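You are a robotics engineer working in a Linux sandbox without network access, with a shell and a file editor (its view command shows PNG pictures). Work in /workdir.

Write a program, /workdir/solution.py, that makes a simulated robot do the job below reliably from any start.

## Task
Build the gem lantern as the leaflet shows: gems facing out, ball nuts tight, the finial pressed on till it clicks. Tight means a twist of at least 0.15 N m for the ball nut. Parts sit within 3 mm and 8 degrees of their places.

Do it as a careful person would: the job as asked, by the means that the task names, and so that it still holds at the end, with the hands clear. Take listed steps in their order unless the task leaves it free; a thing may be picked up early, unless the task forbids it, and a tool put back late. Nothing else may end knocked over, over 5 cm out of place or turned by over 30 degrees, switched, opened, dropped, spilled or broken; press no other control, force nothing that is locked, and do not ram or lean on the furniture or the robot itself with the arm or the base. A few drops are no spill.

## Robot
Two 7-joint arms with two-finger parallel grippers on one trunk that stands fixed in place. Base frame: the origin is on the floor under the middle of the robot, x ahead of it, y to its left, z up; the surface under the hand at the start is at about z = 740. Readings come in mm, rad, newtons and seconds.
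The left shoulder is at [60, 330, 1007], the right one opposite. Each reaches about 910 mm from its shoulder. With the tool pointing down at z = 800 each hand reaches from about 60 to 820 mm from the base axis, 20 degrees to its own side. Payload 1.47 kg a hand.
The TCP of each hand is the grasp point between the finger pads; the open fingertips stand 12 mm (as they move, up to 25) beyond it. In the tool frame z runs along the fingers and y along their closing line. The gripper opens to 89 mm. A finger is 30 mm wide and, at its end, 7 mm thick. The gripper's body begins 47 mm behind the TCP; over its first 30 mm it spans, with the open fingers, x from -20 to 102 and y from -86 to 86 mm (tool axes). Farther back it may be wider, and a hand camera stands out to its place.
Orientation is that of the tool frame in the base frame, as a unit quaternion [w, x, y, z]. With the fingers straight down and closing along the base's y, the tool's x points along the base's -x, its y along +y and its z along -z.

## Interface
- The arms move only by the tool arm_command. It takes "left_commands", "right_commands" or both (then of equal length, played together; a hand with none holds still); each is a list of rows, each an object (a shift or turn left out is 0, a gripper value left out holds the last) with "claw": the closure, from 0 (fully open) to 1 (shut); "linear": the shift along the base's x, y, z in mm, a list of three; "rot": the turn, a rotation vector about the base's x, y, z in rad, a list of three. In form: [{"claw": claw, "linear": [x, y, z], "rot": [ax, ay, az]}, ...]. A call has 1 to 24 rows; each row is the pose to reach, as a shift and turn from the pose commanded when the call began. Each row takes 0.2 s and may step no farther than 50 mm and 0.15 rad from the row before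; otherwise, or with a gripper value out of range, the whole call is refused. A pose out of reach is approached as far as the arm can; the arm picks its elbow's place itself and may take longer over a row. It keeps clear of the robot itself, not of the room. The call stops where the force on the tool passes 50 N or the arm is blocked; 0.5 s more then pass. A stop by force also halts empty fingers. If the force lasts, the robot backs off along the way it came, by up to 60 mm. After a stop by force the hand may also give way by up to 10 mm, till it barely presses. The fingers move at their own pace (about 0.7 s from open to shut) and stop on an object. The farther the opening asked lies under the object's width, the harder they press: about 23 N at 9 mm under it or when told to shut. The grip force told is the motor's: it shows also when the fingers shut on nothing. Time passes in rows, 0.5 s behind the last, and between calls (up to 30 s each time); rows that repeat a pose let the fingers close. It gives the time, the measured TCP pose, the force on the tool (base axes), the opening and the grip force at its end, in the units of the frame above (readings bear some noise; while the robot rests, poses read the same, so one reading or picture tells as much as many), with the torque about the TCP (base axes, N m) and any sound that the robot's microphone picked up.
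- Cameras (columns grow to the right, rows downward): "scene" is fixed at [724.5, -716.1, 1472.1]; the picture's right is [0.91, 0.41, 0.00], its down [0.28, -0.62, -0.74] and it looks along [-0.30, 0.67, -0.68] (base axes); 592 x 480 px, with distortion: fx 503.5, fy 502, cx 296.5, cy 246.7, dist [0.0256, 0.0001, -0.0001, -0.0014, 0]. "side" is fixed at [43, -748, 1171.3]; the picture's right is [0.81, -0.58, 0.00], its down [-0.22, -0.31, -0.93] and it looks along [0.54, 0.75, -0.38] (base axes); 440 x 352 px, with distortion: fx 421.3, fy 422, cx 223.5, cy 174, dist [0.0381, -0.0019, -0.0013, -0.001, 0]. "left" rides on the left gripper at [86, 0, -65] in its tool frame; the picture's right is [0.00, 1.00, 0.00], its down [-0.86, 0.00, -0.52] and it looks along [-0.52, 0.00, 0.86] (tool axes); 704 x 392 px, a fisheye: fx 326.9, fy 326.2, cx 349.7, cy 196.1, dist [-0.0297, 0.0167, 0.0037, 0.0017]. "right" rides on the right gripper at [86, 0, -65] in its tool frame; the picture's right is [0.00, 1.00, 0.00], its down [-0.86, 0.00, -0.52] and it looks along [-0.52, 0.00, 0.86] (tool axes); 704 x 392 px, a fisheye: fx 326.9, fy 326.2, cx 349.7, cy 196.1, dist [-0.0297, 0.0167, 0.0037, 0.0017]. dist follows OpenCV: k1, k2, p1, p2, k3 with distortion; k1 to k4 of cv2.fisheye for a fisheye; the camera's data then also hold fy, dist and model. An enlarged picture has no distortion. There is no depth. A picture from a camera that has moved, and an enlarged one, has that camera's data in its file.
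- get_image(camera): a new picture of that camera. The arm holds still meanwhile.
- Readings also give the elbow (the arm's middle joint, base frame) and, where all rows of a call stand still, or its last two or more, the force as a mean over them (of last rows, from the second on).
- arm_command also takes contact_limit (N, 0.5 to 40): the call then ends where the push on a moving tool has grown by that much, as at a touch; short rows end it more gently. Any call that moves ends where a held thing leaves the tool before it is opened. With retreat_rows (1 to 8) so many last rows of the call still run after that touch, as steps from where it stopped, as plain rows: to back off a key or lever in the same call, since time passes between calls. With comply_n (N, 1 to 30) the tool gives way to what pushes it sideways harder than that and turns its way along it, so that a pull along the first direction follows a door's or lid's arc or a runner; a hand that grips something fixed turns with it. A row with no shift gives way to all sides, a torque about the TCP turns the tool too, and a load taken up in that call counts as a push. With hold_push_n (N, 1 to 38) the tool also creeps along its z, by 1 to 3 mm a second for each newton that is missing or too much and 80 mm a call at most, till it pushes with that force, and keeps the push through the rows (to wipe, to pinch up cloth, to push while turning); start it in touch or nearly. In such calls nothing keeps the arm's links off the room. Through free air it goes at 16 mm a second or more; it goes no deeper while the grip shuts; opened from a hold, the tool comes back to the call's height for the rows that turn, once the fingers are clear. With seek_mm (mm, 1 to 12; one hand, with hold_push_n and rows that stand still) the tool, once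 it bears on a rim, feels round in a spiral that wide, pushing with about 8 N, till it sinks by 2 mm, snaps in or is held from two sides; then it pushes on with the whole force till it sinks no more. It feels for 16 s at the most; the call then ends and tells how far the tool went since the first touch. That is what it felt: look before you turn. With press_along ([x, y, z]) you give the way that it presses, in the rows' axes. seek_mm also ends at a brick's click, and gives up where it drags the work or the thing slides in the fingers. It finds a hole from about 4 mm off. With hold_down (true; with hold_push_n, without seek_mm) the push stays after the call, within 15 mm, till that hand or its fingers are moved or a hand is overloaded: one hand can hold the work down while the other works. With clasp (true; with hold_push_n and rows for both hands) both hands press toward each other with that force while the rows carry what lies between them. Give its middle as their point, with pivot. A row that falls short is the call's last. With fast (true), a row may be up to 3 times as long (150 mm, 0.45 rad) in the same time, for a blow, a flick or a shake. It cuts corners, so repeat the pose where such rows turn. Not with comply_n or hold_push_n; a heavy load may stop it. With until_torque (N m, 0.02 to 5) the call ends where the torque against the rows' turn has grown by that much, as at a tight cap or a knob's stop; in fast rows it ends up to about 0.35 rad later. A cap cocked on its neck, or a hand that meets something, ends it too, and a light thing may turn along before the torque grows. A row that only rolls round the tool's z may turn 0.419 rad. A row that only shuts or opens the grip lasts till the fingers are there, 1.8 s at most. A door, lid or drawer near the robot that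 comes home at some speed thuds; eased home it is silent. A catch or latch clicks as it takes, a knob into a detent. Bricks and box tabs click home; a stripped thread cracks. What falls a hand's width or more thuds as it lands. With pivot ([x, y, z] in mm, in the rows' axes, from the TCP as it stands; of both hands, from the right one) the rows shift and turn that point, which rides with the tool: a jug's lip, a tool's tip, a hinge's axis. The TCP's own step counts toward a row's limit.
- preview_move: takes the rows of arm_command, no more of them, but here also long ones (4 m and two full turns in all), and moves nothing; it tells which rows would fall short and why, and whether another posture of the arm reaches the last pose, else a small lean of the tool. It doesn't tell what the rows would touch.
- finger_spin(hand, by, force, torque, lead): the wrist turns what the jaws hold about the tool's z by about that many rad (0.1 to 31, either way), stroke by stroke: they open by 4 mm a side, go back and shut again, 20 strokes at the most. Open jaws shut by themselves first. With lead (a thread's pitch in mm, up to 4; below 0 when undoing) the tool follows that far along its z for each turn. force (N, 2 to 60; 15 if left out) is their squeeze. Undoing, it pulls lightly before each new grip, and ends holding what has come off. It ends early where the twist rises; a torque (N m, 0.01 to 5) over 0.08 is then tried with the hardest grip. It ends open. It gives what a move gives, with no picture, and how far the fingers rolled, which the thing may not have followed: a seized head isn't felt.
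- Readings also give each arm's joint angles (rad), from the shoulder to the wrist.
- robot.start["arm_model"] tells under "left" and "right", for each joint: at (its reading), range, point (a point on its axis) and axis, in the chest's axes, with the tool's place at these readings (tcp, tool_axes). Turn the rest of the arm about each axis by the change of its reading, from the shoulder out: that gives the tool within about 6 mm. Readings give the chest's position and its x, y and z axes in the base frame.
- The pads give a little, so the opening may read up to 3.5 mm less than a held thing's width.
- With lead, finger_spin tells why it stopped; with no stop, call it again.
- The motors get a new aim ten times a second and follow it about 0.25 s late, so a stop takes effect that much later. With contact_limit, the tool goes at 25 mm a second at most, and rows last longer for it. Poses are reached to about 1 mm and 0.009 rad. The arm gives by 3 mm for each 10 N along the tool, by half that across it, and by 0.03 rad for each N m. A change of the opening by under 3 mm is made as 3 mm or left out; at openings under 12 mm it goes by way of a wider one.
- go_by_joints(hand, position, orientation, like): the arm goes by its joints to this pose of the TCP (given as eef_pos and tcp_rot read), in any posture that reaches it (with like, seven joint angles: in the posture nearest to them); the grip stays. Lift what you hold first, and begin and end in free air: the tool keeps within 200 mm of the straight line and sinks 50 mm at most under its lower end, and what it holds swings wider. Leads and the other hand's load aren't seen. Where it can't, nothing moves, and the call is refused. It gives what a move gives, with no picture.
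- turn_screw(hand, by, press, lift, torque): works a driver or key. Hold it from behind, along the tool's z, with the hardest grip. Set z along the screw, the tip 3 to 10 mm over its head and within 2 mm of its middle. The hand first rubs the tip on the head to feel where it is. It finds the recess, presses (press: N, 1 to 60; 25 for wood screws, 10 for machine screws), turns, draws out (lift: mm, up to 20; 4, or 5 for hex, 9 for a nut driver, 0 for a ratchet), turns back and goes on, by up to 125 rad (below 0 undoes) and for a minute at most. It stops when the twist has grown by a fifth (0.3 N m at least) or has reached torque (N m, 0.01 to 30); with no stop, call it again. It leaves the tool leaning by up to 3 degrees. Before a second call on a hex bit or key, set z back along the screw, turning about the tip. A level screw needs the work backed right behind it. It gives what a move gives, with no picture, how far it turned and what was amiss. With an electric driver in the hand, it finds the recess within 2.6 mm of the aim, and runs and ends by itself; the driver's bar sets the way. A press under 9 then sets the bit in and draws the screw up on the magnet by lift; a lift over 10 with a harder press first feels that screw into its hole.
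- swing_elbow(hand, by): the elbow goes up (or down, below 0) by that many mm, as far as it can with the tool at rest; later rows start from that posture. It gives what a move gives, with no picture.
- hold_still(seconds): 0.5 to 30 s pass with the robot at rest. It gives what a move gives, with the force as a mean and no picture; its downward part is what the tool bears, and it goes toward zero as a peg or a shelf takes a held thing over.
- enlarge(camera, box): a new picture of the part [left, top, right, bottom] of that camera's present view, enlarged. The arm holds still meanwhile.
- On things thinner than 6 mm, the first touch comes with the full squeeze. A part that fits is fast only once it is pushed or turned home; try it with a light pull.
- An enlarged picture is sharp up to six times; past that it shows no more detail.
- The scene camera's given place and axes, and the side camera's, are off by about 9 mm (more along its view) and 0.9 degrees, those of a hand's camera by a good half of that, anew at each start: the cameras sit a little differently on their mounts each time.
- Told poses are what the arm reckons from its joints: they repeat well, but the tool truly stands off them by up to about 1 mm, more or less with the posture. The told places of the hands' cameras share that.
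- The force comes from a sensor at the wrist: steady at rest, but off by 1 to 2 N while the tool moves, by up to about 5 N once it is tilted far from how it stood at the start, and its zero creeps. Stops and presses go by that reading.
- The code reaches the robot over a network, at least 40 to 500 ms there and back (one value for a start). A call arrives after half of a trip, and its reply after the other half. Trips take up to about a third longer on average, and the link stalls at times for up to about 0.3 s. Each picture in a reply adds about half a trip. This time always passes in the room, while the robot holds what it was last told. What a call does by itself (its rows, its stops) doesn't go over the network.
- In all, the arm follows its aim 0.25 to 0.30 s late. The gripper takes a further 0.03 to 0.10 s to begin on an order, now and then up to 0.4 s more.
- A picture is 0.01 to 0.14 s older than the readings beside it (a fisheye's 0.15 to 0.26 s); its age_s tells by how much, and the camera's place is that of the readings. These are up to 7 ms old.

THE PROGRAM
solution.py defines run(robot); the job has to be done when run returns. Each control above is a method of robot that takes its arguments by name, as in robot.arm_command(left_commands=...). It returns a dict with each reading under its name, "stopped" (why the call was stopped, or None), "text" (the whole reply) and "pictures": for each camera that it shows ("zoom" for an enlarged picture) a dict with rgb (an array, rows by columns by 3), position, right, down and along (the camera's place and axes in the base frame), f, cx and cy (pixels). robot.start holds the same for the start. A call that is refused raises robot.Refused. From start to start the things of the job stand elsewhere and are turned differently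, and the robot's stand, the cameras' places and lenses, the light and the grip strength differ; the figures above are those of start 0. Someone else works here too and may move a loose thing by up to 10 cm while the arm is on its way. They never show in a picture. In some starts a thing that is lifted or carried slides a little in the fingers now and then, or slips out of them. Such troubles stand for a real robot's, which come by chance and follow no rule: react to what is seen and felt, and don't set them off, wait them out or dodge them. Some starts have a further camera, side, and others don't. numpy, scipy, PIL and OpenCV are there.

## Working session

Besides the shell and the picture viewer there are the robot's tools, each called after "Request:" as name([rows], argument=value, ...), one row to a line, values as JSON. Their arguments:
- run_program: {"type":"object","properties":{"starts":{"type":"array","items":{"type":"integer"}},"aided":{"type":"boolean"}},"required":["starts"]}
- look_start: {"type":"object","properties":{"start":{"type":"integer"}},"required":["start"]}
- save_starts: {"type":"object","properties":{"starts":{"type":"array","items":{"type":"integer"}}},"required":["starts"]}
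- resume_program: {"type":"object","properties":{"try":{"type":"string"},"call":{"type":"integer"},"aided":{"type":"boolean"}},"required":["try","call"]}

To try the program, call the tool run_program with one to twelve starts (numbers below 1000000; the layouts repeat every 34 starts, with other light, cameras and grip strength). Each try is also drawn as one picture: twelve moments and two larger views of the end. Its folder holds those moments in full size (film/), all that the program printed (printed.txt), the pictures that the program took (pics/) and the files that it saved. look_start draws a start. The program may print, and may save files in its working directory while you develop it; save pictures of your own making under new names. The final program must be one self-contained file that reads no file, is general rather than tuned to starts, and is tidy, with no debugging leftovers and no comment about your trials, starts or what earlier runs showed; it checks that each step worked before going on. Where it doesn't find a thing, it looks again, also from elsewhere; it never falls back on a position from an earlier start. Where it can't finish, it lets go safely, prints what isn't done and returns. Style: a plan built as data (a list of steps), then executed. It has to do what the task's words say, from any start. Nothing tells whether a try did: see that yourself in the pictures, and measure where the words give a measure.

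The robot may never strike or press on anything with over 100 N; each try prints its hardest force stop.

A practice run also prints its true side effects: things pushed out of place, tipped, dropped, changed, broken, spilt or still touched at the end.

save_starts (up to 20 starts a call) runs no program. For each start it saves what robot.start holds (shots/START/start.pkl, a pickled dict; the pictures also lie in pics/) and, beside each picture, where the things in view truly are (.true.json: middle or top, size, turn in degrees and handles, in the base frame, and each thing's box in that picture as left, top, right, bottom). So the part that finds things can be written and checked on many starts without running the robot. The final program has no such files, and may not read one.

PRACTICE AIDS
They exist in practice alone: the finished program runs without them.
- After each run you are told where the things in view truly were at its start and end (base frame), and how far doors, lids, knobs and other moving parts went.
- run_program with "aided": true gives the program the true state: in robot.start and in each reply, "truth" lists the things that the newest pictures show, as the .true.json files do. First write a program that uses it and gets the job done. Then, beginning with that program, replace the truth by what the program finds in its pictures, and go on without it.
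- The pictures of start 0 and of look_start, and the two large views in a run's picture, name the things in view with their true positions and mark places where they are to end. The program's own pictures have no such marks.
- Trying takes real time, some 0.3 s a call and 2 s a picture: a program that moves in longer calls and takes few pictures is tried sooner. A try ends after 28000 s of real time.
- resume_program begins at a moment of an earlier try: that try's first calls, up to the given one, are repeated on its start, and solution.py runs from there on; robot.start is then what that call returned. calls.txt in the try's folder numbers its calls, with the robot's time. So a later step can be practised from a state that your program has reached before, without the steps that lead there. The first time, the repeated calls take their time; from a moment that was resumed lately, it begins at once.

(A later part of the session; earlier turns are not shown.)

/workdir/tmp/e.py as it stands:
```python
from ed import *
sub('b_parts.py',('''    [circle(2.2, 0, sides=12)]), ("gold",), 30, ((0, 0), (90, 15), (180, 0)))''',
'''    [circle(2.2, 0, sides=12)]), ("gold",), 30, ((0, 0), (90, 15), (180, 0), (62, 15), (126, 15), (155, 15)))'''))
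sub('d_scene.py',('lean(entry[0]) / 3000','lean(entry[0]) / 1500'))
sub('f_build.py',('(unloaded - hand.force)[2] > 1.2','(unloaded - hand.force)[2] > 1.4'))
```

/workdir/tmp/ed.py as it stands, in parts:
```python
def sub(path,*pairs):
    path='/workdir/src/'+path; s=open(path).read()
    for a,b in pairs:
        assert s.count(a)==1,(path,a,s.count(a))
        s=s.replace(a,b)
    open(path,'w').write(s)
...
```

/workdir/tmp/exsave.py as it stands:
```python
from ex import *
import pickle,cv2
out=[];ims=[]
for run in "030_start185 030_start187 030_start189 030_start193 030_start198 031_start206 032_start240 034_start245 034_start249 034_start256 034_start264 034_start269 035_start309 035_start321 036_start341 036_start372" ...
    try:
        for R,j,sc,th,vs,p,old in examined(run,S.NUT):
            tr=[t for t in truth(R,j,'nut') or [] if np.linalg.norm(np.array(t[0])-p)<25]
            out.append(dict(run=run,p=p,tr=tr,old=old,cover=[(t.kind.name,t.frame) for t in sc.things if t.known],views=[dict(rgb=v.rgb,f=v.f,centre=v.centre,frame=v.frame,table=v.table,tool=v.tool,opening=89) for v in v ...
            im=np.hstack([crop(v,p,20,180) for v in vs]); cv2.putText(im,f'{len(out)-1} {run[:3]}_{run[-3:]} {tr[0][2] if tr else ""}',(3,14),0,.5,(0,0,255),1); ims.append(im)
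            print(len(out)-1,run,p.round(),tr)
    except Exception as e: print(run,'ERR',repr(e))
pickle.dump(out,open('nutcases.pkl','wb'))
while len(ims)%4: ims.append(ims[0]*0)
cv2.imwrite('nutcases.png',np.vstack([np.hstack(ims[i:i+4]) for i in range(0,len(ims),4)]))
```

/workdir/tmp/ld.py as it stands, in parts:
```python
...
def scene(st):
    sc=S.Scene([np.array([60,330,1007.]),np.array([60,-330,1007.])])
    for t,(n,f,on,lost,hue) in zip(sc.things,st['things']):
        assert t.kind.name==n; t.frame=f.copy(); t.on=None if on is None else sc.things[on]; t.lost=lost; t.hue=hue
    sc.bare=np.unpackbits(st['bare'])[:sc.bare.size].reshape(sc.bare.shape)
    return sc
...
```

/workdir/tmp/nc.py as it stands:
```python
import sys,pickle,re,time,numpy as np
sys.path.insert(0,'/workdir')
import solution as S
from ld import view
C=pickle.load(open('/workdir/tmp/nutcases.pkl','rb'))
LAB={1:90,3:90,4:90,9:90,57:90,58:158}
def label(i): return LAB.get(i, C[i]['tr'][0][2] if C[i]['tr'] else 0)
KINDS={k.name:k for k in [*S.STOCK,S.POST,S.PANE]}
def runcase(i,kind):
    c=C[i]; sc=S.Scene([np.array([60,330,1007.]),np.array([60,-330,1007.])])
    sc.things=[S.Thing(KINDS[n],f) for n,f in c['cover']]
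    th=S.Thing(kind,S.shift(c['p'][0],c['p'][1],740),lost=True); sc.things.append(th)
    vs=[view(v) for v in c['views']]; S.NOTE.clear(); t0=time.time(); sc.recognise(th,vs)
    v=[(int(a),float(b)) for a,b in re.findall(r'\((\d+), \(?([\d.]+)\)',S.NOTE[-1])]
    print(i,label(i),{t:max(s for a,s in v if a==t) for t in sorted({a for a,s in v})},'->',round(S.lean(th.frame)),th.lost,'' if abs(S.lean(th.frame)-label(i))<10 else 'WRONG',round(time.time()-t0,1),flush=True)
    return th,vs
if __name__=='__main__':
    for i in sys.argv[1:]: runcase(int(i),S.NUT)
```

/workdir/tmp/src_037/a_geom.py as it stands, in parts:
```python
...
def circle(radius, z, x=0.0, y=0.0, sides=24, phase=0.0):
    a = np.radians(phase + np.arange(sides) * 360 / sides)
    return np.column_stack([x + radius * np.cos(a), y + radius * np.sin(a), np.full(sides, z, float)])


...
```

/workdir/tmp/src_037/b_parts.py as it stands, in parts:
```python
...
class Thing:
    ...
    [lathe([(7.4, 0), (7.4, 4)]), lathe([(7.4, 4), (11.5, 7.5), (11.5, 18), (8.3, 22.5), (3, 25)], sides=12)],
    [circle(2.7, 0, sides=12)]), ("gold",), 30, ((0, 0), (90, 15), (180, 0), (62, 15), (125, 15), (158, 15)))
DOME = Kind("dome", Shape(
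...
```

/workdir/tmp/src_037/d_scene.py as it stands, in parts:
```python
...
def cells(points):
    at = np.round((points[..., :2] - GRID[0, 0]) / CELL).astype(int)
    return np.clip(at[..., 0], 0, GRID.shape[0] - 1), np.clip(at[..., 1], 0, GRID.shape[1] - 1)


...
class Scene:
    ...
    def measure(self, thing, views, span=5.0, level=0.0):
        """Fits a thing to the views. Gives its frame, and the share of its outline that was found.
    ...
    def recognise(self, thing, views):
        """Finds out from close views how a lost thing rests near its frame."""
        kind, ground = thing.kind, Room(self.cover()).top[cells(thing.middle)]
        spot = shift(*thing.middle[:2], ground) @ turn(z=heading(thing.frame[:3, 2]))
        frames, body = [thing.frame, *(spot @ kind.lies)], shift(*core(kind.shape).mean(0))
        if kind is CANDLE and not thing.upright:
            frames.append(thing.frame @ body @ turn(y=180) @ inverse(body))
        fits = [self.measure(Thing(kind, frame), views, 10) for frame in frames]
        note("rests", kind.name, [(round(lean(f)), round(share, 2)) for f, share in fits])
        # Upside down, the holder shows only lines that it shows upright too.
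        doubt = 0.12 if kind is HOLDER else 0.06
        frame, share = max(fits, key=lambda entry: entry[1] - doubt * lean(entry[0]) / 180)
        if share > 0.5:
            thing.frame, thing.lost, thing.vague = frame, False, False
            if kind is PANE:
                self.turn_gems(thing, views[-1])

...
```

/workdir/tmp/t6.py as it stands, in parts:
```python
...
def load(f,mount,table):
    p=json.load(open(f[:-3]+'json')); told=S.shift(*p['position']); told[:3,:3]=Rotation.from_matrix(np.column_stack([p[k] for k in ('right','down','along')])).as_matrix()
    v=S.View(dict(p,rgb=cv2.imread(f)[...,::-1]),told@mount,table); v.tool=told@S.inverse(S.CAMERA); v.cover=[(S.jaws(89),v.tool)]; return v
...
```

```bash
cd /workdir && awk '$1>=1525 && $1<=1560' tmp/c396.txt | cut -c1-200; awk '/^STEP 2[0-3]/,0' runs/037_start396/notes.txt | cut -c1-160 | head -50; python3 - <<'E'
import pickle,glob,numpy as np
for d in sorted(glob.glob('runs/03[5-7]*')):
    L=pickle.load(open(d+'/rec.pkl','rb')); o=[]
    for i,(n,k,r) in enumerate(L):
        if n=='swing_elbow' and not isinstance(r,str):
            h=k['hand']; z=r[h+'_eef_pos'][2]
            if z<1000: o.append((h[0],int(z),int(r[h+'_gripper_width']),'S' if r['stopped'] else ''))
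    if o: print(d[5:],o)
E
```

```text
1526 look right
1527 3575.2 r 5  [18.7, 83.1, -25.1] [491.8, -89.3, 812.8] yaw 167 tilt 55 F [0.3, -1.0, 0.8] w 38.1 
1529 look right
1530 3578.9 r 1  [-1.2, -0.4, -14.9] [491.0, -89.2, 798.7] yaw 165 tilt 54 F [0.3, -1.0, 0.9] w 38.1 
1531 3581.2 r 7 {'contact_limit': 5} [-0.2, 0.6, -27.7] [491.1, -88.4, 770.2] yaw 165 tilt 54 F [0.2, -1.1, 0.7] w 38.1 
1533 look right
1534 3584.7 r 1  [-0.3, -0.2, -2.9] [489.8, -88.4, 767.9] yaw 165 tilt 54 F [0.4, -0.8, 0.9] w 38.1 
1535 3586.0 r 1  [0.9] [489.9, -88.3, 768.0] yaw 165 tilt 55 F [0.5, -0.5, 1.5] w 22.4 
1536 3589.5 r swing_ {'by': 200} [0] [487.7, -88.9, 766.0] yaw 164 tilt 54 F [0.6, -0.3, 2.7] w 22.0 stopped (right hand): the force on the tool passed its limit at 50 N (the readings are from after t
1537 3595.1 r 22  [-33.6, -386.2, 280.0] [453.5, -474.7, 1044.8] yaw 178 tilt 5 F [0.4, -0.8, 0.4] w 22.0 
1538 3596.9 r 4  [-4.1, -44.9, 0.0] [450.0, -520.8, 1045.3] yaw 179 tilt 0 F [0.3, -0.8, 0.4] w 22.0 
1539 3601.5 r 17  [88.6, 336.4, -251.8] [538.1, -183.5, 793.5] yaw 150 tilt 34 F [0.2, -0.8, 0.5] w 22.0 
1540 3606.2 r 21 {'contact_limit': 3} [0.5, -0.9, -31.0] [539.5, -184.0, 768.4] yaw 149 tilt 35 F [0.8, -0.8, 1.1] w 22.0 stopped in row 20 (right hand): the force on the tool changed by as much as wa
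1541 3607.5 r 1  [0.6] [539.4, -184.0, 768.4] yaw 149 tilt 35 F [0.8, -0.8, 1.1] w 33.7 
1542 3608.8 r 2  [0.0, 0.0, 49.5] [538.6, -184.6, 817.8] yaw 149 tilt 35 F [0.3, -0.8, 0.8] w 33.7 
1543 3613.5 r 1  [0.0] [539.0, -184.5, 817.8] yaw 149 tilt 35 F [0.4, -0.9, 0.9] w 88.9 
1544 3617.7 r 14  [7.0, -73.6, 21.2] [546.1, -257.4, 838.7] yaw -164 tilt 0 F [0.5, -0.6, 1.1] w 88.9 
1546 look right
1547 3621.7 r 5  [-22.1, 81.3, -24.7] [523.4, -176.2, 814.3] yaw -165 tilt 0 F [0.5, -0.9, 1.0] w 88.9 
1549 look right
1550 3637.2 l 1  [0.6] [329.3, 520.0, 1045.8] yaw -179 tilt 0 F [-1.0, -0.3, 0.3] w 38.5 
1551 3643.1 r 22  [-193.4, -343.3, 231.6] [330.8, -520.5, 1046.0] yaw -179 tilt 0 F [0.5, -0.7, 0.8] w 88.9 
1552 3648.4 l 22  [184.4, -648.7, -215.9] [513.8, -129.4, 829.7] yaw -179 tilt 0 F [-0.9, -0.1, 0.5] w 38.1 
1553 3650.5 l 5  [13.6, -47.8, -15.9] [527.5, -176.9, 814.3] yaw -179 tilt 0 F [-0.7, -0.5, 0.2] w 38.5 
1555 look left
1556 3654.0 l 1  [1.6, 1.4, -15.0] [528.6, -174.8, 799.2] yaw 179 tilt 0 F [-1.2, -0.5, 0.3] w 38.1 
1557 3656.5 l 8 {'contact_limit': 5} [0.1, -0.5, -28.3] [529.1, -176.0, 771.2] yaw -179 tilt 0 F [-1.0, -0.5, 0.5] w 38.1 
1559 look left
1560 3659.9 l 1  [-0.8, 0.8, -3.6] [528.4, -174.9, 766.8] yaw 179 tilt 0 F [-1.1, -0.5, 0.0] w 38.1 
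STEP 20 1468 fit_part 539
plan nut 34.37 ('right', 22.4, 15) (array([ 512., -170.]), 90)
 side [0, 0, 0, 0, 0, 0, 0, 0, 0, 0, 0, 0, 0, 0, 0, 0, 0, 0]
see nut right [ 704.57 -162.16  746.53] [0.09 5.08 0.  ] 62.0 0.66 d140
see nut right [ 703.9  -161.46  744.96] [-0.67  0.7  -1.58] 62.0 0.83 d141
 grip 22.4 [ 0.2 -0.8  0.7] 25.2 15.06
 set nut [ 0.22 -0.    1.62]
plan nut 10.63 ('right', 22.4, 45) (array([512., -96.]), 0)
 side [0, 0, 0, 0, 0, 0, 0, 0, 0, 0, 0, 0, 0, 0, 0, 0, 0]
rests nut [(90, (0.53)), (0, (0.7)), (90, (0.53)), (90, (0.55)), (90, (0.52)), (90, (0.61)), (90, (0.59)), (90, (0.5)), (90, (0.61)), (90, (0.61)), (180, (0.58)
examined [ 516.42 -169.77  752.4 ] 62.0 d142
plan nut 7.8 ('right', 22.4, 35) (array([510., -94.]), 0)
 side [0, 0, 0, 0, 0, 0, 0, 0, 0, 0, 0, 0, 0, 0, 0, 0, 0, 0]
see nut right [ 506.77 -163.82  746.53] [0.21 0.98 0.  ] 62.0 0.72 d143
see nut right [ 506.53 -162.24  745.82] [-0.24  1.58 -0.71] 62.0 0.76 d144
 grip 22.9 [ 0.3 -0.9  0.8] 26.0 34.9
 set nut [-0.01  0.45 -0.87]
plan nut 1.61 ('left', 22.4, 0) None
 side [0, 0, 0, 0, 0, 0, 0, 0, 0, 0, 0, 0, 0, 0, 0]
rests nut [(0, (0.58)), (0, (0.58)), (90, (0.5)), (90, (0.45)), (90, (0.62)), (90, (0.97)), (90, (0.97)), (90, (0.62)), (90, (0.58)), (90, (0.53)), (180, (0.42)
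examined [507.67 -92.16 751.11] 90.0 d145
plan nut 10.37 ('right', 22.4, 55) (array([ 524., -176.]), 0)
 side [0, 0, 1, 1, 0, 0, 1, 1, 1, 1, 1, 1, 1, 1, 1, 1]
see nut right [518.46 -95.57 751.11] [-1.41 -0.68  0.  ] 90.0 0.92 d146
see nut right [518.62 -95.5  750.6 ] [ 0.17  0.07 -0.51] 90.0 0.84 d147
 grip 22.4 [ 0.5 -0.5  1.5] 26.6 55.04
 set nut [ 0.89  0.44 -0.13]
plan nut 2.3 ('left', 22.4, 0) None
 side [0, 0, 0, 0, 0, 0, 0, 0, 0, 0, 0, 0, 0, 0, 0, 0, 0, 0]
rests nut [(0, (0.68)), (0, (0.67)), (90, (0.56)), (90, (0.53)), (90, (0.55)), (90, (0.62)), (90, (0.59)), (90, (0.53)), (90, (0.53)), (90, (0.62)), (180, (0.55
examined [ 527.23 -176.51  752.5 ] 0.0 d148
plan nut 2.42 ('left', 22.4, 0) None
see nut left [ 528.69 -175.3   740.  ] [1.46 1.21 0.  ] 0.0 1.0 d149
see nut left [ 528.16 -175.25  739.84] [-0.54  0.05 -0.16] 0.0 1.0 d150
 grip 22.0 [-0.9 -0.4  0.2] 25.4 0.11
 align [ 1.77  1.26 -0.01  0.06  0.03  0.41 -0.67  0.17 -0.98 -0.03  0.01 -0.    1.34  2.07 -0.62] [0.91 0.85 0.66 0.79] d151
 close [-0.02 -0.06  0.36  0.    0.    0.08 -0.06 -0.08 -0.   -0.    0.   -0.    1.56  2.46 -0.44] [0.93 0.89 0.87 0.85] d152
  down nut [0. 0.] [-0.74 -0.72  5.14] [-5.  -0.9  2.4]
see nut left [650.6   62.17 863.05] [-0.65 -0.55  0.37] 0.0 1.0 d153
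STEP 21 1582 tighten 629
see nut left [650.42  62.   862.68] [-0.83 -0.73  0.  ] 0.0 1.0 d154
see nut left [650.57  62.18 863.33] [0.15 0.18 0.64] 0.0 1.0 d155
spin stops so far: 1, the hardest at 50 N | fingers rolled: 14.992 | strokes: 6
see nut left [651.94  63.61 863.33] [1.38 1.44 0.  ] 0.0 0.76 d156
see nut left [650.83  62.81 861.67] [-1.12 -0.8  -1.66] 0.0 0.98 d157
spin stops so far: 1, the hardest at 50 N | fingers rolled: 14.992 | strokes: 6
see nut left [651.86  63.93 861.67] [1.03 1.12 0.  ] 0.0 0.74 d158
see nut left [651.02  63.25 859.62] [-0.84 -0.68 -2.04] 0.0 0.96 d159
spin stops so far: 1, the hardest at 50 N | fingers rolled: 8.238 | strokes: 5 | stopped: the twist at the wrist rose to the torque asked for
see nut left [651.09  63.09 858.22] [ 0.08 -0.16 -1.4 ] 0.0 1.0 d160
035_start306 [('l', 882, 21, '')]
036_start347 [('l', 902, 34, ''), ('l', 869, 18, ''), ('l', 868, 18, ''), ('l', 914, 38, ''), ('l', 888, 34, ''), ('l', 983, 33, '')]
036_start362 [('r', 989, 32, '')]
037_start391 [('r', 988, 36, '')]
037_start396 [('r', 818, 88, ''), ('r', 766, 22, 'S')]
037_start401 [('r', 770, 19, '')]
```

```bash
cd /workdir && awk '/^STEP 1[4-9]/,/^STEP 20/' runs/037_start396/notes.txt | grep -v '^see\|^ side\|^spin\|^ align\|^ close' | cut -c1-700 | grep -n 'STEP\|rests\|examined\|plan' | cut -c1-900 | sed 's/, (/,(/g; s/, /,/g' | head -40; grep -A1 '^rests nut' runs/037_start396/notes.txt | sed 's/[()]//g; s/, /,/g' | cut -c1-420; python3 mont.py tmp/m396.png 2 700 runs/037_start396/d139.jpg runs/037_start396/d140.jpg runs/037_start396/d141.jpg runs/037_start396/d142.jpg runs/037_start396/d143.jpg runs/037_start396/d144.jpg; cat mont.py | head
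```

```text
1:STEP 14 1109 fit_part 314
2:plan nut 1.39 ('right',22.4,0) None
3:rests nut [(0,(0.7)),(0,(0.7)),(90,(0.55)),(90,(0.52)),(90,(0.5)),(90,(0.62)),(90,(0.46)),(90,(0.57)),(90,(0.55)),(90,(0.55)),(180,(0.55)),(62,(0.62)),(62,(0.57)),(62,(0.52)),(62,(0.6)),(62,(0.6)),(62,(0.57)),(62,(0.67)),(62,(0.67)),(125,(0.44)),(125,(0.41)),(125,(0.54)),(125,(0.64)),(125,(0.65)),(125,(0.34)),(125,(0.42)),(125,(0.56)),(158,(0.43)),(158,(0.46)),(158,(0.5)),(158,(0.55)),(158,(0.52)),(158,(0.51)),(158,(0.4)),(158,(0.44))]
4:examined [ 601.32 -431.57  752.5 ] 0.0 d088
5:plan nut 1.39 ('right',22.4,0) None
12:STEP 15 1163 tighten 343
14:STEP 16 1198 fit_part 347
15:plan nut 1.13 ('right',22.4,0) None
16:rests nut [(0,(0.75)),(0,(0.75)),(90,(0.48)),(90,(0.48)),(90,(0.5)),(90,(0.64)),(90,(0.6)),(90,(0.5)),(90,(0.54)),(90,(0.5)),(180,(0.6)),(62,(0.63)),(62,(0.57)),(62,(0.59)),(62,(0.6)),(62,(0.56)),(62,(0.54)),(62,(0.52)),(62,(0.63)),(125,(0.45)),(125,(0.48)),(125,(0.5)),(125,(0.59)),(125,(0.62)),(125,(0.61)),(125,(0.4)),(125,(0.47)),(158,(0.4)),(158,(0.42)),(158,(0.53)),(158,(0.52)),(158,(0.56)),(158,(0.51)),(158,(0.47)),(158,(0.4))]
17:examined [ 514.38 -344.34  752.5 ] 0.0 d101
18:plan nut 1.13 ('right',22.4,0) None
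25:STEP 17 1249 tighten 373
27:STEP 18 1286 fit_part 378
28:plan nut 1.67 ('right',22.4,0) None
29:rests nut [(0,(0.62)),(0,(0.62)),(90,(0.52)),(90,(0.54)),(90,(0.49)),(90,(0.63)),(90,(0.6)),(90,(0.48)),(90,(0.58)),(90,(0.61)),(180,(0.59)),(62,(0.73)),(62,(0.62)),(62,(0.58)),(62,(0.55)),(62,(0.59)),(62,(0.57)),(62,(0.7)),(62,(0.73)),(125,(0.5)),(125,(0.45)),(125,(0.57)),(125,(0.6)),(125,(0.61)),(125,(0.59)),(125,(0.49)),(125,(0.46)),(158,(0.46)),(158,(0.45)),(158,(0.54)),(158,(0.47)),(158,(0.48)),(158,(0.55)),(158,(0.44)),(158,(0.44))]
30:examined [ 622.07 -362.53  752.4 ] 62.0 d114
31:plan nut 2.18 ('right',22.4,0) None
32:rests nut [(0,(0.61)),(0,(0.61)),(90,(0.56)),(90,(0.56)),(90,(0.56)),(90,(0.58)),(90,(0.58)),(90,(0.49)),(90,(0.57)),(90,(0.56)),(180,(0.58)),(62,(0.68)),(62,(0.68)),(62,(0.55)),(62,(0.56)),(62,(0.56)),(62,(0.5)),(62,(0.55)),(62,(0.68)),(125,(0.5)),(125,(0.44)),(125,(0.45)),(125,(0.57)),(125,(0.6)),(125,(0.58)),(125,(0.4)),(125,(0.51)),(158,(0.38)),(158,(0.43)),(158,(0.51)),(158,(0.46)),(158,(0.48)),(158,(0.51)),(158,(0.44)),(158,(0.41))]
33:examined [ 715.4  -165.61  752.4 ] 62.0 d115
34:plan nut 11.31 ('right',22.4,35) (array([ 524.,-170.]),0)
37:plan nut 1.67 ('right',22.4,0) None
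38:rests nut [(0,(0.61)),(0,(0.55)),(90,(0.48)),(90,(0.53)),(90,(0.57)),(90,(0.6)),(90,(0.89)),(90,(0.47)),(90,(0.51)),(90,(0.55)),(180,(0.44)),(62,(0.72)),(62,(0.65)),(62,(0.5)),(62,(0.54)),(62,(0.55)),(62,(0.53)),(62,(0.49)),(62,(0.73)),(125,(0.47)),(125,(0.49)),(125,(0.44)),(125,(0.51)),(125,(0.57)),(125,(0.51)),(125,(0.44)),(125,(0.39)),(158,(0.4)),(158,(0.45)),(158,(0.47)),(158,(0.49)),(158,(0.44)),(158,(0.45)),(158,(0.42)),(158,(0.38))]
39:examined [ 520.28 -165.97  751.11] 90.0 d118
40:plan nut 10.07 ('right',22.4,55) (array([ 596.,-118.]),0)
43:plan nut 1.69 ('right',22.4,0) None
44:rests nut [(0,(0.57)),(0,(0.6)),(90,(0.58)),(90,(0.45)),(90,(0.59)),(90,(0.59)),(90,(0.54)),(90,(0.58)),(90,(0.53)),(90,(0.52)),(180,(0.51)),(62,(0.56)),(62,(0.54)),(62,(0.56)),(62,(0.55)),(62,(0.5)),(62,(0.52)),(62,(0.74)),(62,(0.62)),(125,(0.45)),(125,(0.41)),(125,(0.62)),(125,(0.6)),(125,(0.57)),(125,(0.47)),(125,(0.42)),(125,(0.44)),(158,(0.39)),(158,(0.44)),(158,(0.47)),(158,(0.46)),(158,(0.5)),(158,(0.4)),(158,(0.4)),(158,(0.4))]
45:examined [ 595.34 -116.18  752.4 ] 62.0 d121
46:plan nut 8.2 ('right',22.4,35) (array([ 522.,-164.]),0)
49:plan nut 1.67 ('right',22.4,0) None
50:rests nut [(0,(0.55)),(0,(0.57)),(90,(0.58)),(90,(0.53)),(90,(0.42)),(90,(0.89)),(90,(0.89)),(90,(0.51)),(90,(0.51)),(90,(0.56)),(180,(0.44)),(62,(0.61)),(62,(0.54)),(62,(0.52)),(62,(0.56)),(62,(0.58)),(62,(0.57)),(62,(0.56)),(62,(0.64)),(125,(0.42)),(125,(0.49)),(125,(0.53)),(125,(0.5)),(125,(0.49)),(125,(0.5)),(125,(0.41)),(125,(0.51)),(158,(0.38)),(158,(0.43)),(158,(0.45)),(158,(0.45)),(158,(0.45)),(158,(0.45)),(158,(0.49)),(158,(0.43))]
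51:examined [ 519.22 -161.01  751.11] 90.0 d124
52:plan nut 9.99 ('right',22.4,55) (array([ 596.,-118.]),0)
55:plan nut 1.69 ('right',22.4,0) None
56:rests nut [(0,(0.75)),(0,(0.67)),(90,(0.48)),(90,(0.44)),(90,(0.58)),(90,(0.56)),(90,(0.51)),(90,(0.57)),(90,(0.53)),(90,(0.48)),(180,(0.5)),(62,(0.58)),(62,(0.54)),(62,(0.55)),(62,(0.53)),(62,(0.53)),(62,(0.64)),(62,(0.64)),(62,(0.6)),(125,(0.46)),(125,(0.4)),(125,(0.56)),(125,(0.61)),(125,(0.56)),(125,(0.38)),(125,(0.45)),(125,(0.49)),(158,(0.39)),(158,(0.44)),(158,(0.48)),(158,(0.51)),(158,(0.47)),(158,(0.45)),(158,(0.41)),(158,(0.4))]
57:examined [ 596.09 -117.45  752.5 ] 0.0 d127
58:plan nut 1.69 ('right',22.4,0) None
61:STEP 19 1433 tighten 535
63:STEP 20 1468 fit_part 539
rests nut [0,0.7,0,0.7,90,0.55,90,0.52,90,0.5,90,0.62,90,0.46,90,0.57,90,0.55,90,0.55,180,0.55,62,0.62,62,0.57,62,0.52,62,0.6,62,0.6,62,0.57,62,0.67,62,0.67,125,0.44,125,0.41,125,0.54,125,0.64,125,0.65,125,0.34,125,0.42,125,0.56,158,0.43,158,0.46,158,0.5,158,0.55,158,0.52,158,0.51,158,0.4,158,0.44]
examined [ 601.32 -431.57  752.5 ] 0.0 d088
--
rests nut [0,0.75,0,0.75,90,0.48,90,0.48,90,0.5,90,0.64,90,0.6,90,0.5,90,0.54,90,0.5,180,0.6,62,0.63,62,0.57,62,0.59,62,0.6,62,0.56,62,0.54,62,0.52,62,0.63,125,0.45,125,0.48,125,0.5,125,0.59,125,0.62,125,0.61,125,0.4,125,0.47,158,0.4,158,0.42,158,0.53,158,0.52,158,0.56,158,0.51,158,0.47,158,0.4]
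examined [ 514.38 -344.34  752.5 ] 0.0 d101
--
rests nut [0,0.62,0,0.62,90,0.52,90,0.54,90,0.49,90,0.63,90,0.6,90,0.48,90,0.58,90,0.61,180,0.59,62,0.73,62,0.62,62,0.58,62,0.55,62,0.59,62,0.57,62,0.7,62,0.73,125,0.5,125,0.45,125,0.57,125,0.6,125,0.61,125,0.59,125,0.49,125,0.46,158,0.46,158,0.45,158,0.54,158,0.47,158,0.48,158,0.55,158,0.44,158,0.44]
examined [ 622.07 -362.53  752.4 ] 62.0 d114
--
rests nut [0,0.61,0,0.61,90,0.56,90,0.56,90,0.56,90,0.58,90,0.58,90,0.49,90,0.57,90,0.56,180,0.58,62,0.68,62,0.68,62,0.55,62,0.56,62,0.56,62,0.5,62,0.55,62,0.68,125,0.5,125,0.44,125,0.45,125,0.57,125,0.6,125,0.58,125,0.4,125,0.51,158,0.38,158,0.43,158,0.51,158,0.46,158,0.48,158,0.51,158,0.44,158,0.41]
examined [ 715.4  -165.61  752.4 ] 62.0 d115
--
rests nut [0,0.61,0,0.55,90,0.48,90,0.53,90,0.57,90,0.6,90,0.89,90,0.47,90,0.51,90,0.55,180,0.44,62,0.72,62,0.65,62,0.5,62,0.54,62,0.55,62,0.53,62,0.49,62,0.73,125,0.47,125,0.49,125,0.44,125,0.51,125,0.57,125,0.51,125,0.44,125,0.39,158,0.4,158,0.45,158,0.47,158,0.49,158,0.44,158,0.45,158,0.42,158,0.38]
examined [ 520.28 -165.97  751.11] 90.0 d118
--
rests nut [0,0.57,0,0.6,90,0.58,90,0.45,90,0.59,90,0.59,90,0.54,90,0.58,90,0.53,90,0.52,180,0.51,62,0.56,62,0.54,62,0.56,62,0.55,62,0.5,62,0.52,62,0.74,62,0.62,125,0.45,125,0.41,125,0.62,125,0.6,125,0.57,125,0.47,125,0.42,125,0.44,158,0.39,158,0.44,158,0.47,158,0.46,158,0.5,158,0.4,158,0.4,158,0.4]
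examined [ 595.34 -116.18  752.4 ] 62.0 d121
--
rests nut [0,0.55,0,0.57,90,0.58,90,0.53,90,0.42,90,0.89,90,0.89,90,0.51,90,0.51,90,0.56,180,0.44,62,0.61,62,0.54,62,0.52,62,0.56,62,0.58,62,0.57,62,0.56,62,0.64,125,0.42,125,0.49,125,0.53,125,0.5,125,0.49,125,0.5,125,0.41,125,0.51,158,0.38,158,0.43,158,0.45,158,0.45,158,0.45,158,0.45,158,0.49,158,0.43]
examined [ 519.22 -161.01  751.11] 90.0 d124
--
rests nut [0,0.75,0,0.67,90,0.48,90,0.44,90,0.58,90,0.56,90,0.51,90,0.57,90,0.53,90,0.48,180,0.5,62,0.58,62,0.54,62,0.55,62,0.53,62,0.53,62,0.64,62,0.64,62,0.6,125,0.46,125,0.4,125,0.56,125,0.61,125,0.56,125,0.38,125,0.45,125,0.49,158,0.39,158,0.44,158,0.48,158,0.51,158,0.47,158,0.45,158,0.41,158,0.4]
examined [ 596.09 -117.45  752.5 ] 0.0 d127
--
rests nut [90,0.53,0,0.7,90,0.53,90,0.55,90,0.52,90,0.61,90,0.59,90,0.5,90,0.61,90,0.61,180,0.58,62,0.66,62,0.64,62,0.51,62,0.62,62,0.59,62,0.58,62,0.63,62,0.74,125,0.53,125,0.45,125,0.53,125,0.57,125,0.62,125,0.52,125,0.38,125,0.43,158,0.46,158,0.43,158,0.54,158,0.49,158,0.48,158,0.52,158,0.42,158,0.43]
examined [ 516.42 -169.77  752.4 ] 62.0 d142
--
rests nut [0,0.58,0,0.58,90,0.5,90,0.45,90,0.62,90,0.97,90,0.97,90,0.62,90,0.58,90,0.53,180,0.42,62,0.51,62,0.58,62,0.63,62,0.56,62,0.69,62,0.62,62,0.56,62,0.54,125,0.5,125,0.55,125,0.56,125,0.6,125,0.6,125,0.48,125,0.55,125,0.43,158,0.46,158,0.5,158,0.5,158,0.47,158,0.48,158,0.44,158,0.38,158,0.47]
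examined [507.67 -92.16 751.11] 90.0 d145
--
rests nut [0,0.68,0,0.67,90,0.56,90,0.53,90,0.55,90,0.62,90,0.59,90,0.53,90,0.53,90,0.62,180,0.55,62,0.69,62,0.61,62,0.5,62,0.58,62,0.54,62,0.48,62,0.46,62,0.68,125,0.53,125,0.56,125,0.49,125,0.58,125,0.58,125,0.58,125,0.42,125,0.47,158,0.42,158,0.42,158,0.5,158,0.49,158,0.52,158,0.49,158,0.46,158,0.45]
examined [ 527.23 -176.51  752.5 ] 0.0 d148
#!/usr/bin/env python3
import cv2,sys,numpy as np,os
# usage: mont.py out cols cell files...
out,cols,cell=sys.argv[1],int(sys.argv[2]),int(sys.argv[3]); ims=[]
for f in sys.argv[4:]:
    im=cv2.imread(f); s=cell/max(im.shape[:2]); im=cv2.resize(im,None,fx=s,fy=s,interpolation=cv2.INTER_AREA if s<1 else cv2.INTER_CUBIC)
    cv2.putText(im,os.path.basename(f)[:-4],(4,16),0,0.55,(0,255,255),1); ims.append(im)
rows=[]
for i in range(0,len(ims),cols):
    r=ims[i:i+cols]; H=max(m.shape[0] for m in r); row=np.zeros((H,cols*cell,3),np.uint8)
```

```bash
cd /workdir && python3 mont.py tmp/m396.png 2 800 runs/037_start396/d088.jpg runs/037_start396/d114.jpg runs/037_start396/d127.jpg runs/037_start396/d148.jpg; python3 - <<'E'
import pickle,glob,numpy as np,cv2
np.set_printoptions(precision=1,suppress=True)
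for d in sorted(glob.glob('runs/03[67]*')):
    st=pickle.load(open(d+'/steps.pkl','rb'))[-1][1]
    print(d[5:],[np.r_[m[:3,3],np.degrees(cv2.Rodrigues(m[:3,:3])[0].ravel())] for m,_,_ in st['hands']])
E
grep '^see .* right' runs/037_start396/notes.txt | head -20
```

```text
036_start341 [array([-3. ,  3. , -2.2,  0.1,  0.6, -0.4]), array([-1. , -1.8,  6.8, -0.4, -0.2,  0.2])]
036_start344 [array([-4.8,  2.1, 10.2,  0.3,  0.2, -0.1]), array([-3.7,  3.6, -2.3, -0.1,  0.3,  0.3])]
036_start347 [array([ 2.8, -2.6,  3.6,  0. ,  0.2,  0. ]), array([12.4, -6.6, -7.9,  0. ,  0.2,  0.2])]
036_start350 [array([ 4.5, -0.2,  0.8,  0.2, -0. ,  0.2]), array([-3.2,  0.3,  4.3,  0. , -0.5, -0.1])]
036_start353 [array([ 0.6,  1.5,  3.8,  0.5,  0.3, -0.1]), array([-4.6,  5.5,  7.9, -0.2,  0.1,  0.3])]
036_start356 [array([ 3. ,  2.9, 11.5, -0.1,  0.1,  0.1]), array([-2.7, -2.6, -4.2,  0. ,  0.3,  0.3])]
036_start359 [array([ -1.5,  -2.3, -13.2,   0.1,   0.2,  -0.1]), array([-0.1, -5. , -0.2, -0.2,  0.3,  0.1])]
036_start362 [array([-2. , -4.5,  1.2,  0.2, -0.1,  0. ]), array([ -3.6,   1.7, -10.6,   0.2,   0.4,   0.3])]
036_start363 [array([ 0.5,  3.2,  7.5,  0.3,  0.1, -0.2]), array([ 0.6, -1.2,  6.3, -0.1, -0. ,  0.5])]
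036_start366 [array([-1.6, -2.6,  3.2, -0. ,  0.4,  0.2]), array([-0.6,  6.4, -0. , -0.2,  0.3, -0.1])]
036_start369 [array([-1. ,  0.6, -5. ,  0. ,  0.2, -0.1]), array([ 2.3, -2.2, -2.4, -0.2, -0.2,  0.2])]
036_start372 [array([ 1.4,  5.6,  2.3,  0.1,  0.4, -0.3]), array([-7. , -5.3, 12.1, -0.1, -0.2, -0.3])]
037_start376 [array([ 0.2,  4.1,  0.4,  0. ,  0.5, -0.3]), array([ 6.7, -0.7,  4.2,  0.1,  0.1, -0.4])]
037_start379 [array([ 1.5, -1.8, -7.9,  0.1, -0.2,  0.3]), array([ 0.5, -3. , -6.7, -0.1,  0. ,  0.1])]
037_start382 [array([ 0.2,  0.1,  2.5,  0.2, -0.2, -0.3]), array([-2.6, -5.6,  1.5, -0.2,  0.1,  0.1])]
037_start385 [array([-3.3,  1.6, -3.6,  0.1,  0.1,  0.3]), array([-3.6,  2.1, -8.2,  0.2,  0.1, -0.4])]
037_start388 [array([-1.1, -1. ,  3.8,  0.1,  0.1,  0.2]), array([-1.1, -2.2,  5.4,  0.2,  0.1, -0.2])]
037_start391 [array([ 3.3,  0.1,  1. , -0.1,  0.2,  0.2]), array([-0.4, -6.3, -9.8,  0. , -0.2, -0.5])]
037_start394 [array([-2.9, -3.3,  8.2,  0.2,  0.1, -0.1]), array([  8. ,  -2.1, -10.5,   0.2,   0.1,  -0.1])]
037_start396 [array([-0.9,  4.8, 10.9,  0.2, -0.2, -0.5]), array([-1.1, -4.2,  8.7,  0. , -0.1,  0.4])]
037_start398 [array([-7.5, -2.8,  1.9,  0.2, -0.4,  0.2]), array([-1.8, -3.2,  3.3,  0. ,  0.1,  0.3])]
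037_start401 [array([ 0.8, -0.3,  0.8, -0. , -0.2, -0.1]), array([-1.3, -5.1,  7.2,  0.1, -0.1,  0.1])]
037_start404 [array([-0.7,  2.4,  1.2,  0.1,  0.2,  0.4]), array([-2.6, -1. , -3.4,  0.1,  0. ,  0.2])]
037_start407 [array([ 2.4, -2. ,  2.2,  0.3,  0.4,  0.5]), array([-0.7, -0.9,  2.4, -0. ,  0. , -0. ])]
see base right [627.79 -44.85 740.  ] [ 0.86 -0.    0.  ] 0.0 0.61 d001
see base right [627.23 -45.   738.54] [-0.57 -0.15 -1.46] 0.0 0.9 d002
see base right [604.04  21.13 738.54] [0.75 0.35 0.  ] 0.0 0.86 d003
see top right [ 557.3  -233.75  740.  ] [-0.28 -0.34  0.  ] 0.0 0.51 d083
see top right [ 556.92 -233.42  738.7 ] [-0.37  0.33 -1.3 ] 0.0 0.82 d084
see top right [604.33  20.37 852.12] [ 0.45  1.16 -0.42] 0.0 0.79 d087
see nut right [ 601.16 -432.52  740.  ] [-0.16 -0.95  0.  ] 0.0 0.93 d089
see nut right [ 600.4  -431.64  738.75] [-0.76  0.87 -1.25] 0.0 1.0 d090
see nut right [562.69  67.   862.14] [-0.42  0.49 -0.46] 0.0 0.96 d093
see nut right [562.88  66.92 862.59] [-0.24  0.41  0.  ] 0.0 0.94 d094
see nut right [562.52  66.95 862.03] [-0.36  0.03 -0.56] 0.0 0.98 d095
see nut right [563.63  65.96 862.03] [ 1.11 -0.99  0.  ] 0.0 0.9 d096
see nut right [562.37  66.49 860.56] [-1.26  0.53 -1.47] 0.0 0.99 d097
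see nut right [563.62  66.1  860.56] [ 1.25 -0.39  0.  ] 0.0 0.86 d098
see nut right [562.38  66.52 858.52] [-1.24  0.42 -2.04] 0.0 0.93 d099
see nut right [561.64  67.53 856.74] [-0.74  1.01 -1.78] 0.0 0.96 d100
see nut right [ 514.2  -345.01  740.  ] [-0.17 -0.67  0.  ] 0.0 0.95 d102
see nut right [ 513.44 -344.25  738.98] [-0.76  0.75 -1.02] 0.0 0.98 d103
see nut right [555.09 -20.33 861.93] [-1.13 -0.67 -0.55] 0.0 0.99 d106
see nut right [556.33 -20.14 862.47] [ 0.1  -0.48  0.  ] 0.0 0.96 d107
```

View /workdir/tmp/m396.png

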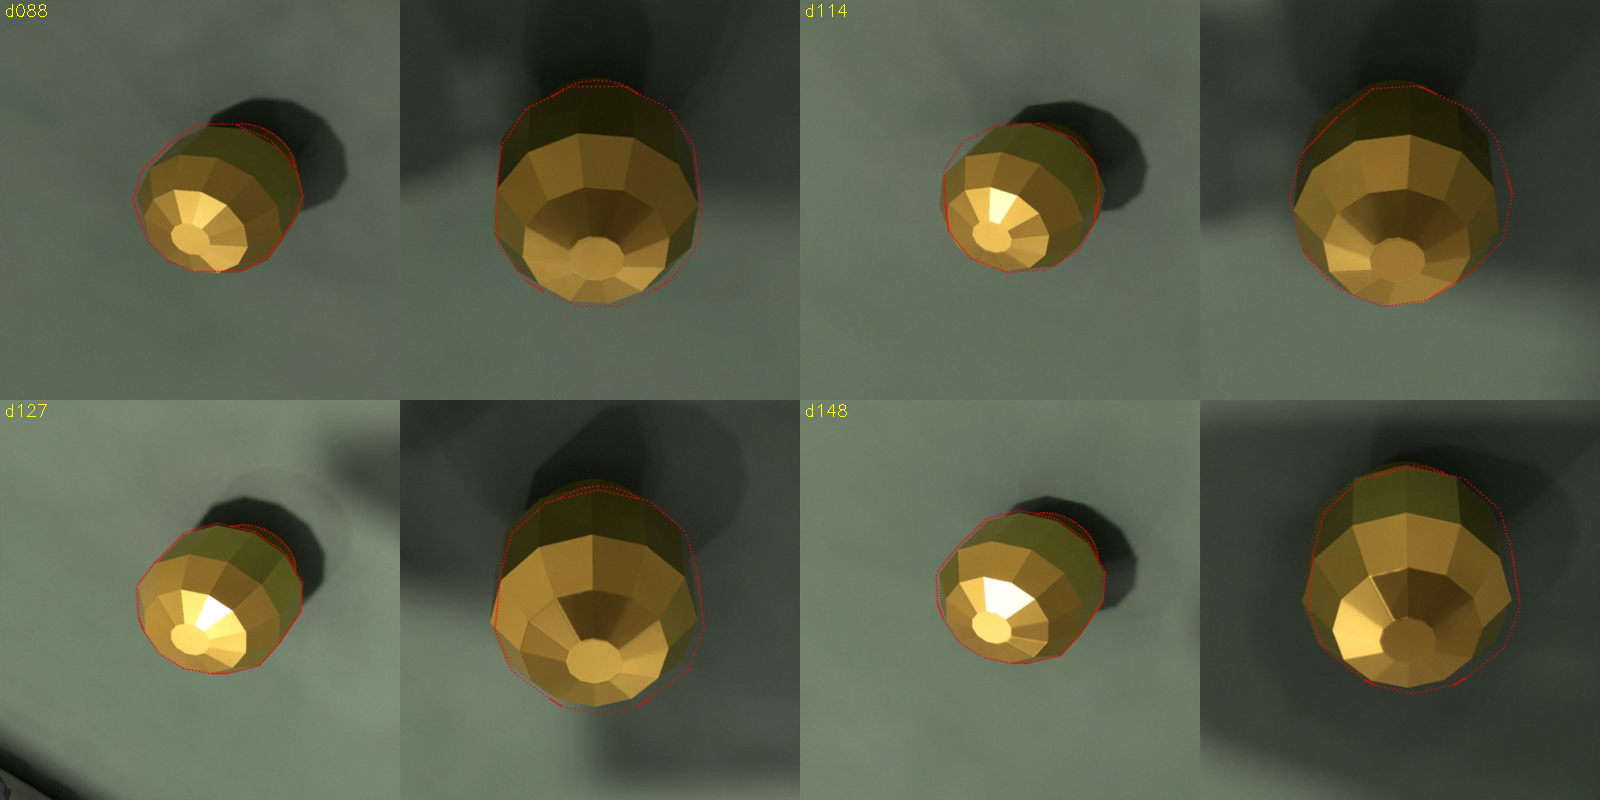

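```bash
cd /workdir/tmp && sed -i 's/036_start341 036_start372"/036_start341 036_start372 037_start396 037_start391 037_start394 037_start379"/' exsave.py && python3 exsave.py | tail -26 && python3 - <<'E'
from ed import *
sub('b_parts.py',(" (62, 15),",""))
sub('d_scene.py',("fits = [self.measure(Thing(kind, frame), views, 10) for frame in frames]","fits = [self.measure(Thing(kind, frame), views, 10, level=2) for frame in frames]"))
E
cd .. && ./mk.sh && cd tmp && (OMP_NUM_THREADS=1 python3 nc.py $(seq 60 80) > nc1.txt 2>&1 & OMP_NUM_THREADS=1 python3 nc.py 0 7 9 18 26 28 29 33 34 42 43 44 45 56 58 > nc2.txt; wait; cat nc1.txt nc2.txt)
```

```text
51 035_start309 [ 397. -309.  752.] []
52 035_start309 [ 663. -219.  752.] []
53 035_start321 [629.  13. 752.] []
54 035_start321 [ 569. -321.  752.] []
55 035_start321 [ 728. -200.  752.] []
56 035_start321 [831. -89. 752.] []
57 036_start341 [ 790. -131.  751.] []
58 036_start341 [ 778. -111.  752.] []
59 036_start372 [ 602. -326.  752.] []
60 037_start396 [ 601. -432.  752.] []
61 037_start396 [ 514. -344.  752.] []
62 037_start396 [ 622. -363.  752.] []
63 037_start396 [ 715. -166.  752.] []
64 037_start396 [ 520. -166.  751.] []
65 037_start396 [ 595. -116.  752.] []
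66 037_start396 [ 519. -161.  751.] []
67 037_start396 [ 596. -117.  752.] []
68 037_start396 [ 516. -170.  752.] []
69 037_start396 [508. -92. 751.] []
70 037_start396 [ 527. -177.  752.] []
71 037_start391 [ 369. -157.  751.] []
72 037_start391 [ 452. -138.  752.] []
73 037_start394 [ 655. -225.  752.] []
74 037_start394 [432. -66. 752.] []
75 037_start394 [ 422. -130.  752.] []
76 037_start379 [530. -60. 752.] []
60 0 {0: 0.96, 90: 0.6, 125: 0.69, 158: 0.56, 180: 0.63} -> 0 False  9.2
61 0 {0: 0.96, 90: 0.63, 125: 0.64, 158: 0.54, 180: 0.64} -> 0 False  9.1
62 0 {0: 0.99, 90: 0.63, 125: 0.63, 158: 0.56, 180: 0.7} -> 0 False  9.3
63 0 {0: 0.99, 90: 0.61, 125: 0.59, 158: 0.5, 180: 0.73} -> 0 False  9.0
64 0 {0: 0.57, 90: 0.96, 125: 0.59, 158: 0.53, 180: 0.46} -> 90 False WRONG 8.5
65 0 {0: 0.92, 90: 0.63, 125: 0.64, 158: 0.55, 180: 0.66} -> 0 False  6.7
66 0 {0: 0.55, 90: 0.96, 125: 0.61, 158: 0.54, 180: 0.46} -> 90 False WRONG 7.1
67 0 {0: 0.84, 90: 0.59, 125: 0.6, 158: 0.54, 180: 0.62} -> 0 False  9.3
68 0 {0: 0.96, 90: 0.63, 125: 0.63, 158: 0.54, 180: 0.67} -> 0 False  8.3
69 0 {0: 0.69, 90: 0.96, 125: 0.64, 158: 0.57, 180: 0.46} -> 90 False WRONG 8.7
70 0 {0: 0.92, 90: 0.64, 125: 0.6, 158: 0.53, 180: 0.65} -> 0 False  10.3
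71 0 {0: 0.55, 90: 0.94, 125: 0.65, 158: 0.57, 180: 0.46} -> 90 False WRONG 10.7
72 0 {0: 0.99, 90: 0.71, 125: 0.69, 158: 0.65, 180: 0.69} -> 0 False  10.9
73 0 {0: 0.76, 90: 0.71, 125: 0.78, 158: 0.77, 180: 0.64} -> 0 False  10.6
74 0 {0: 1.0, 90: 0.73, 125: 0.69, 158: 0.71, 180: 0.71} -> 0 False  8.3
75 0 {0: 0.97, 90: 0.71, 125: 0.66, 158: 0.66, 180: 0.68} -> 0 False  11.4
76 0 {0: 0.98, 90: 0.63, 125: 0.67, 158: 0.58, 180: 0.73} -> 0 False  13.2
Traceback (most recent call last):
  File "/workdir/tmp/nc.py", line 18, in <module>
    for i in sys.argv[1:]: runcase(int(i),S.NUT)
                           ~~~~~~~^^^^^^^^^^^^^^
  File "/workdir/tmp/nc.py", line 10, in runcase
    c=C[i]; sc=S.Scene([np.array([60,330,1007.]),np.array([60,-330,1007.])])
      ~^^^
IndexError: list index out of range
0 0 {0: 0.88, 90: 0.6, 125: 0.53, 158: 0.47, 180: 0.54} -> 0 False  11.2
7 0 {0: 0.93, 90: 0.63, 125: 0.65, 158: 0.56, 180: 0.65} -> 0 False  8.8
9 90 {0: 0.78, 90: 0.93, 125: 0.62, 158: 0.52, 180: 0.41} -> 90 False  5.9
18 0 {0: 0.97, 90: 0.62, 125: 0.61, 158: 0.55, 180: 0.66} -> 0 False  8.8
26 0 {0: 0.53, 90: 0.34, 125: 0.34, 158: 0.28, 180: 0.36} -> 0 False  8.4
28 0 {0: 0.98, 90: 0.64, 125: 0.75, 158: 0.64, 180: 0.81} -> 0 False  9.5
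29 0 {0: 0.96, 90: 0.65, 125: 0.73, 158: 0.66, 180: 0.8} -> 0 False  10.9
33 90 {0: 0.6, 90: 0.93, 125: 0.52, 158: 0.47, 180: 0.42} -> 90 False  7.1
34 90 {0: 0.74, 90: 0.97, 125: 0.71, 158: 0.54, 180: 0.49} -> 90 False  13.1
42 158 {0: 0.6, 90: 0.62, 125: 0.51, 158: 0.98, 180: 0.51} -> 158 False  12.7
43 158 {0: 0.67, 90: 0.58, 125: 0.56, 158: 1.0, 180: 0.53} -> 158 False  9.8
44 180 {0: 0.98, 90: 0.66, 125: 0.48, 158: 0.53, 180: 0.96} -> 0 False WRONG 8.0
45 125 {0: 0.78, 90: 0.73, 125: 0.97, 158: 0.65, 180: 0.57} -> 125 False  10.1
56 0 {0: 0.92, 90: 0.57, 125: 0.49, 158: 0.53, 180: 0.78} -> 0 False  10.4
58 158 {0: 0.71, 90: 0.62, 125: 0.5, 158: 0.99, 180: 0.49} -> 158 False  8.7
```

```bash
cd /workdir/tmp && cat > t3.py <<'E'
from ld import *
from scipy import ndimage
ims=[]
for d in sorted(glob.glob('/workdir/runs/037_*')):
    st=[s for c,s,i in pickle.load(open(d+'/steps.pkl','rb')) if i==1][0]; sc=scene(st)
    inl=S.CELL*cv2.distanceTransform(ndimage.binary_fill_holes(sc.bare).astype(np.uint8),cv2.DIST_L2,5)
    im=np.dstack([np.clip(inl*1.5,0,255),sc.bare*90,(inl>=150)*150]).astype(np.uint8)
    o=[]
    for t in sc.things:
        if t.kind in (S.NUT,S.FINIAL,S.DOME,S.CANDLE,S.HOLDER,S.BASE):
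            c=S.cells(t.middle); cv2.circle(im,(int(c[1]),int(c[0])),6,(0,255,255),-1); o.append(f'{t.kind.name[0]}{inl[c]:.0f}')
    print(d[-3:],*o)
    ims.append(cv2.resize(im[150:620][::-1,::-1],None,fx=.55,fy=.55))
cv2.imwrite('inland.png',np.vstack([np.hstack(ims[i:i+4]) for i in range(0,12,4)]))
E
python3 t3.py
```

```text
376 b118 d149 h196 c123 f52 n172 n98 n194 n202
379 b124 d54 h88 c119 f0 n156 n106 n94 n113
382 b172 d118 h178 c84 f78 n99 n110 n70 n94
385 b112 d181 h175 c101 f66 n112 n38 n70 n94
388 b154 d120 h0 c144 f118 n46 n32 n78 n42
391 b144 d196 h114 c137 f208 n44 n156 n54 n92
394 b138 d84 h136 c186 f72 n174 n122 n208 n51
396 b178 d79 h64 c44 f143 n66 n66 n136 n96
398 b173 d96 h126 c110 f42 n94 n198 n196 n215
401 b226 d132 h86 c84 f142 n134 n224 n120 n193
404 b182 d206 h140 c206 f131 n67 n42 n174 n124
407 b130 d142 h70 c172 f48 n161 n129 n118 n172
```

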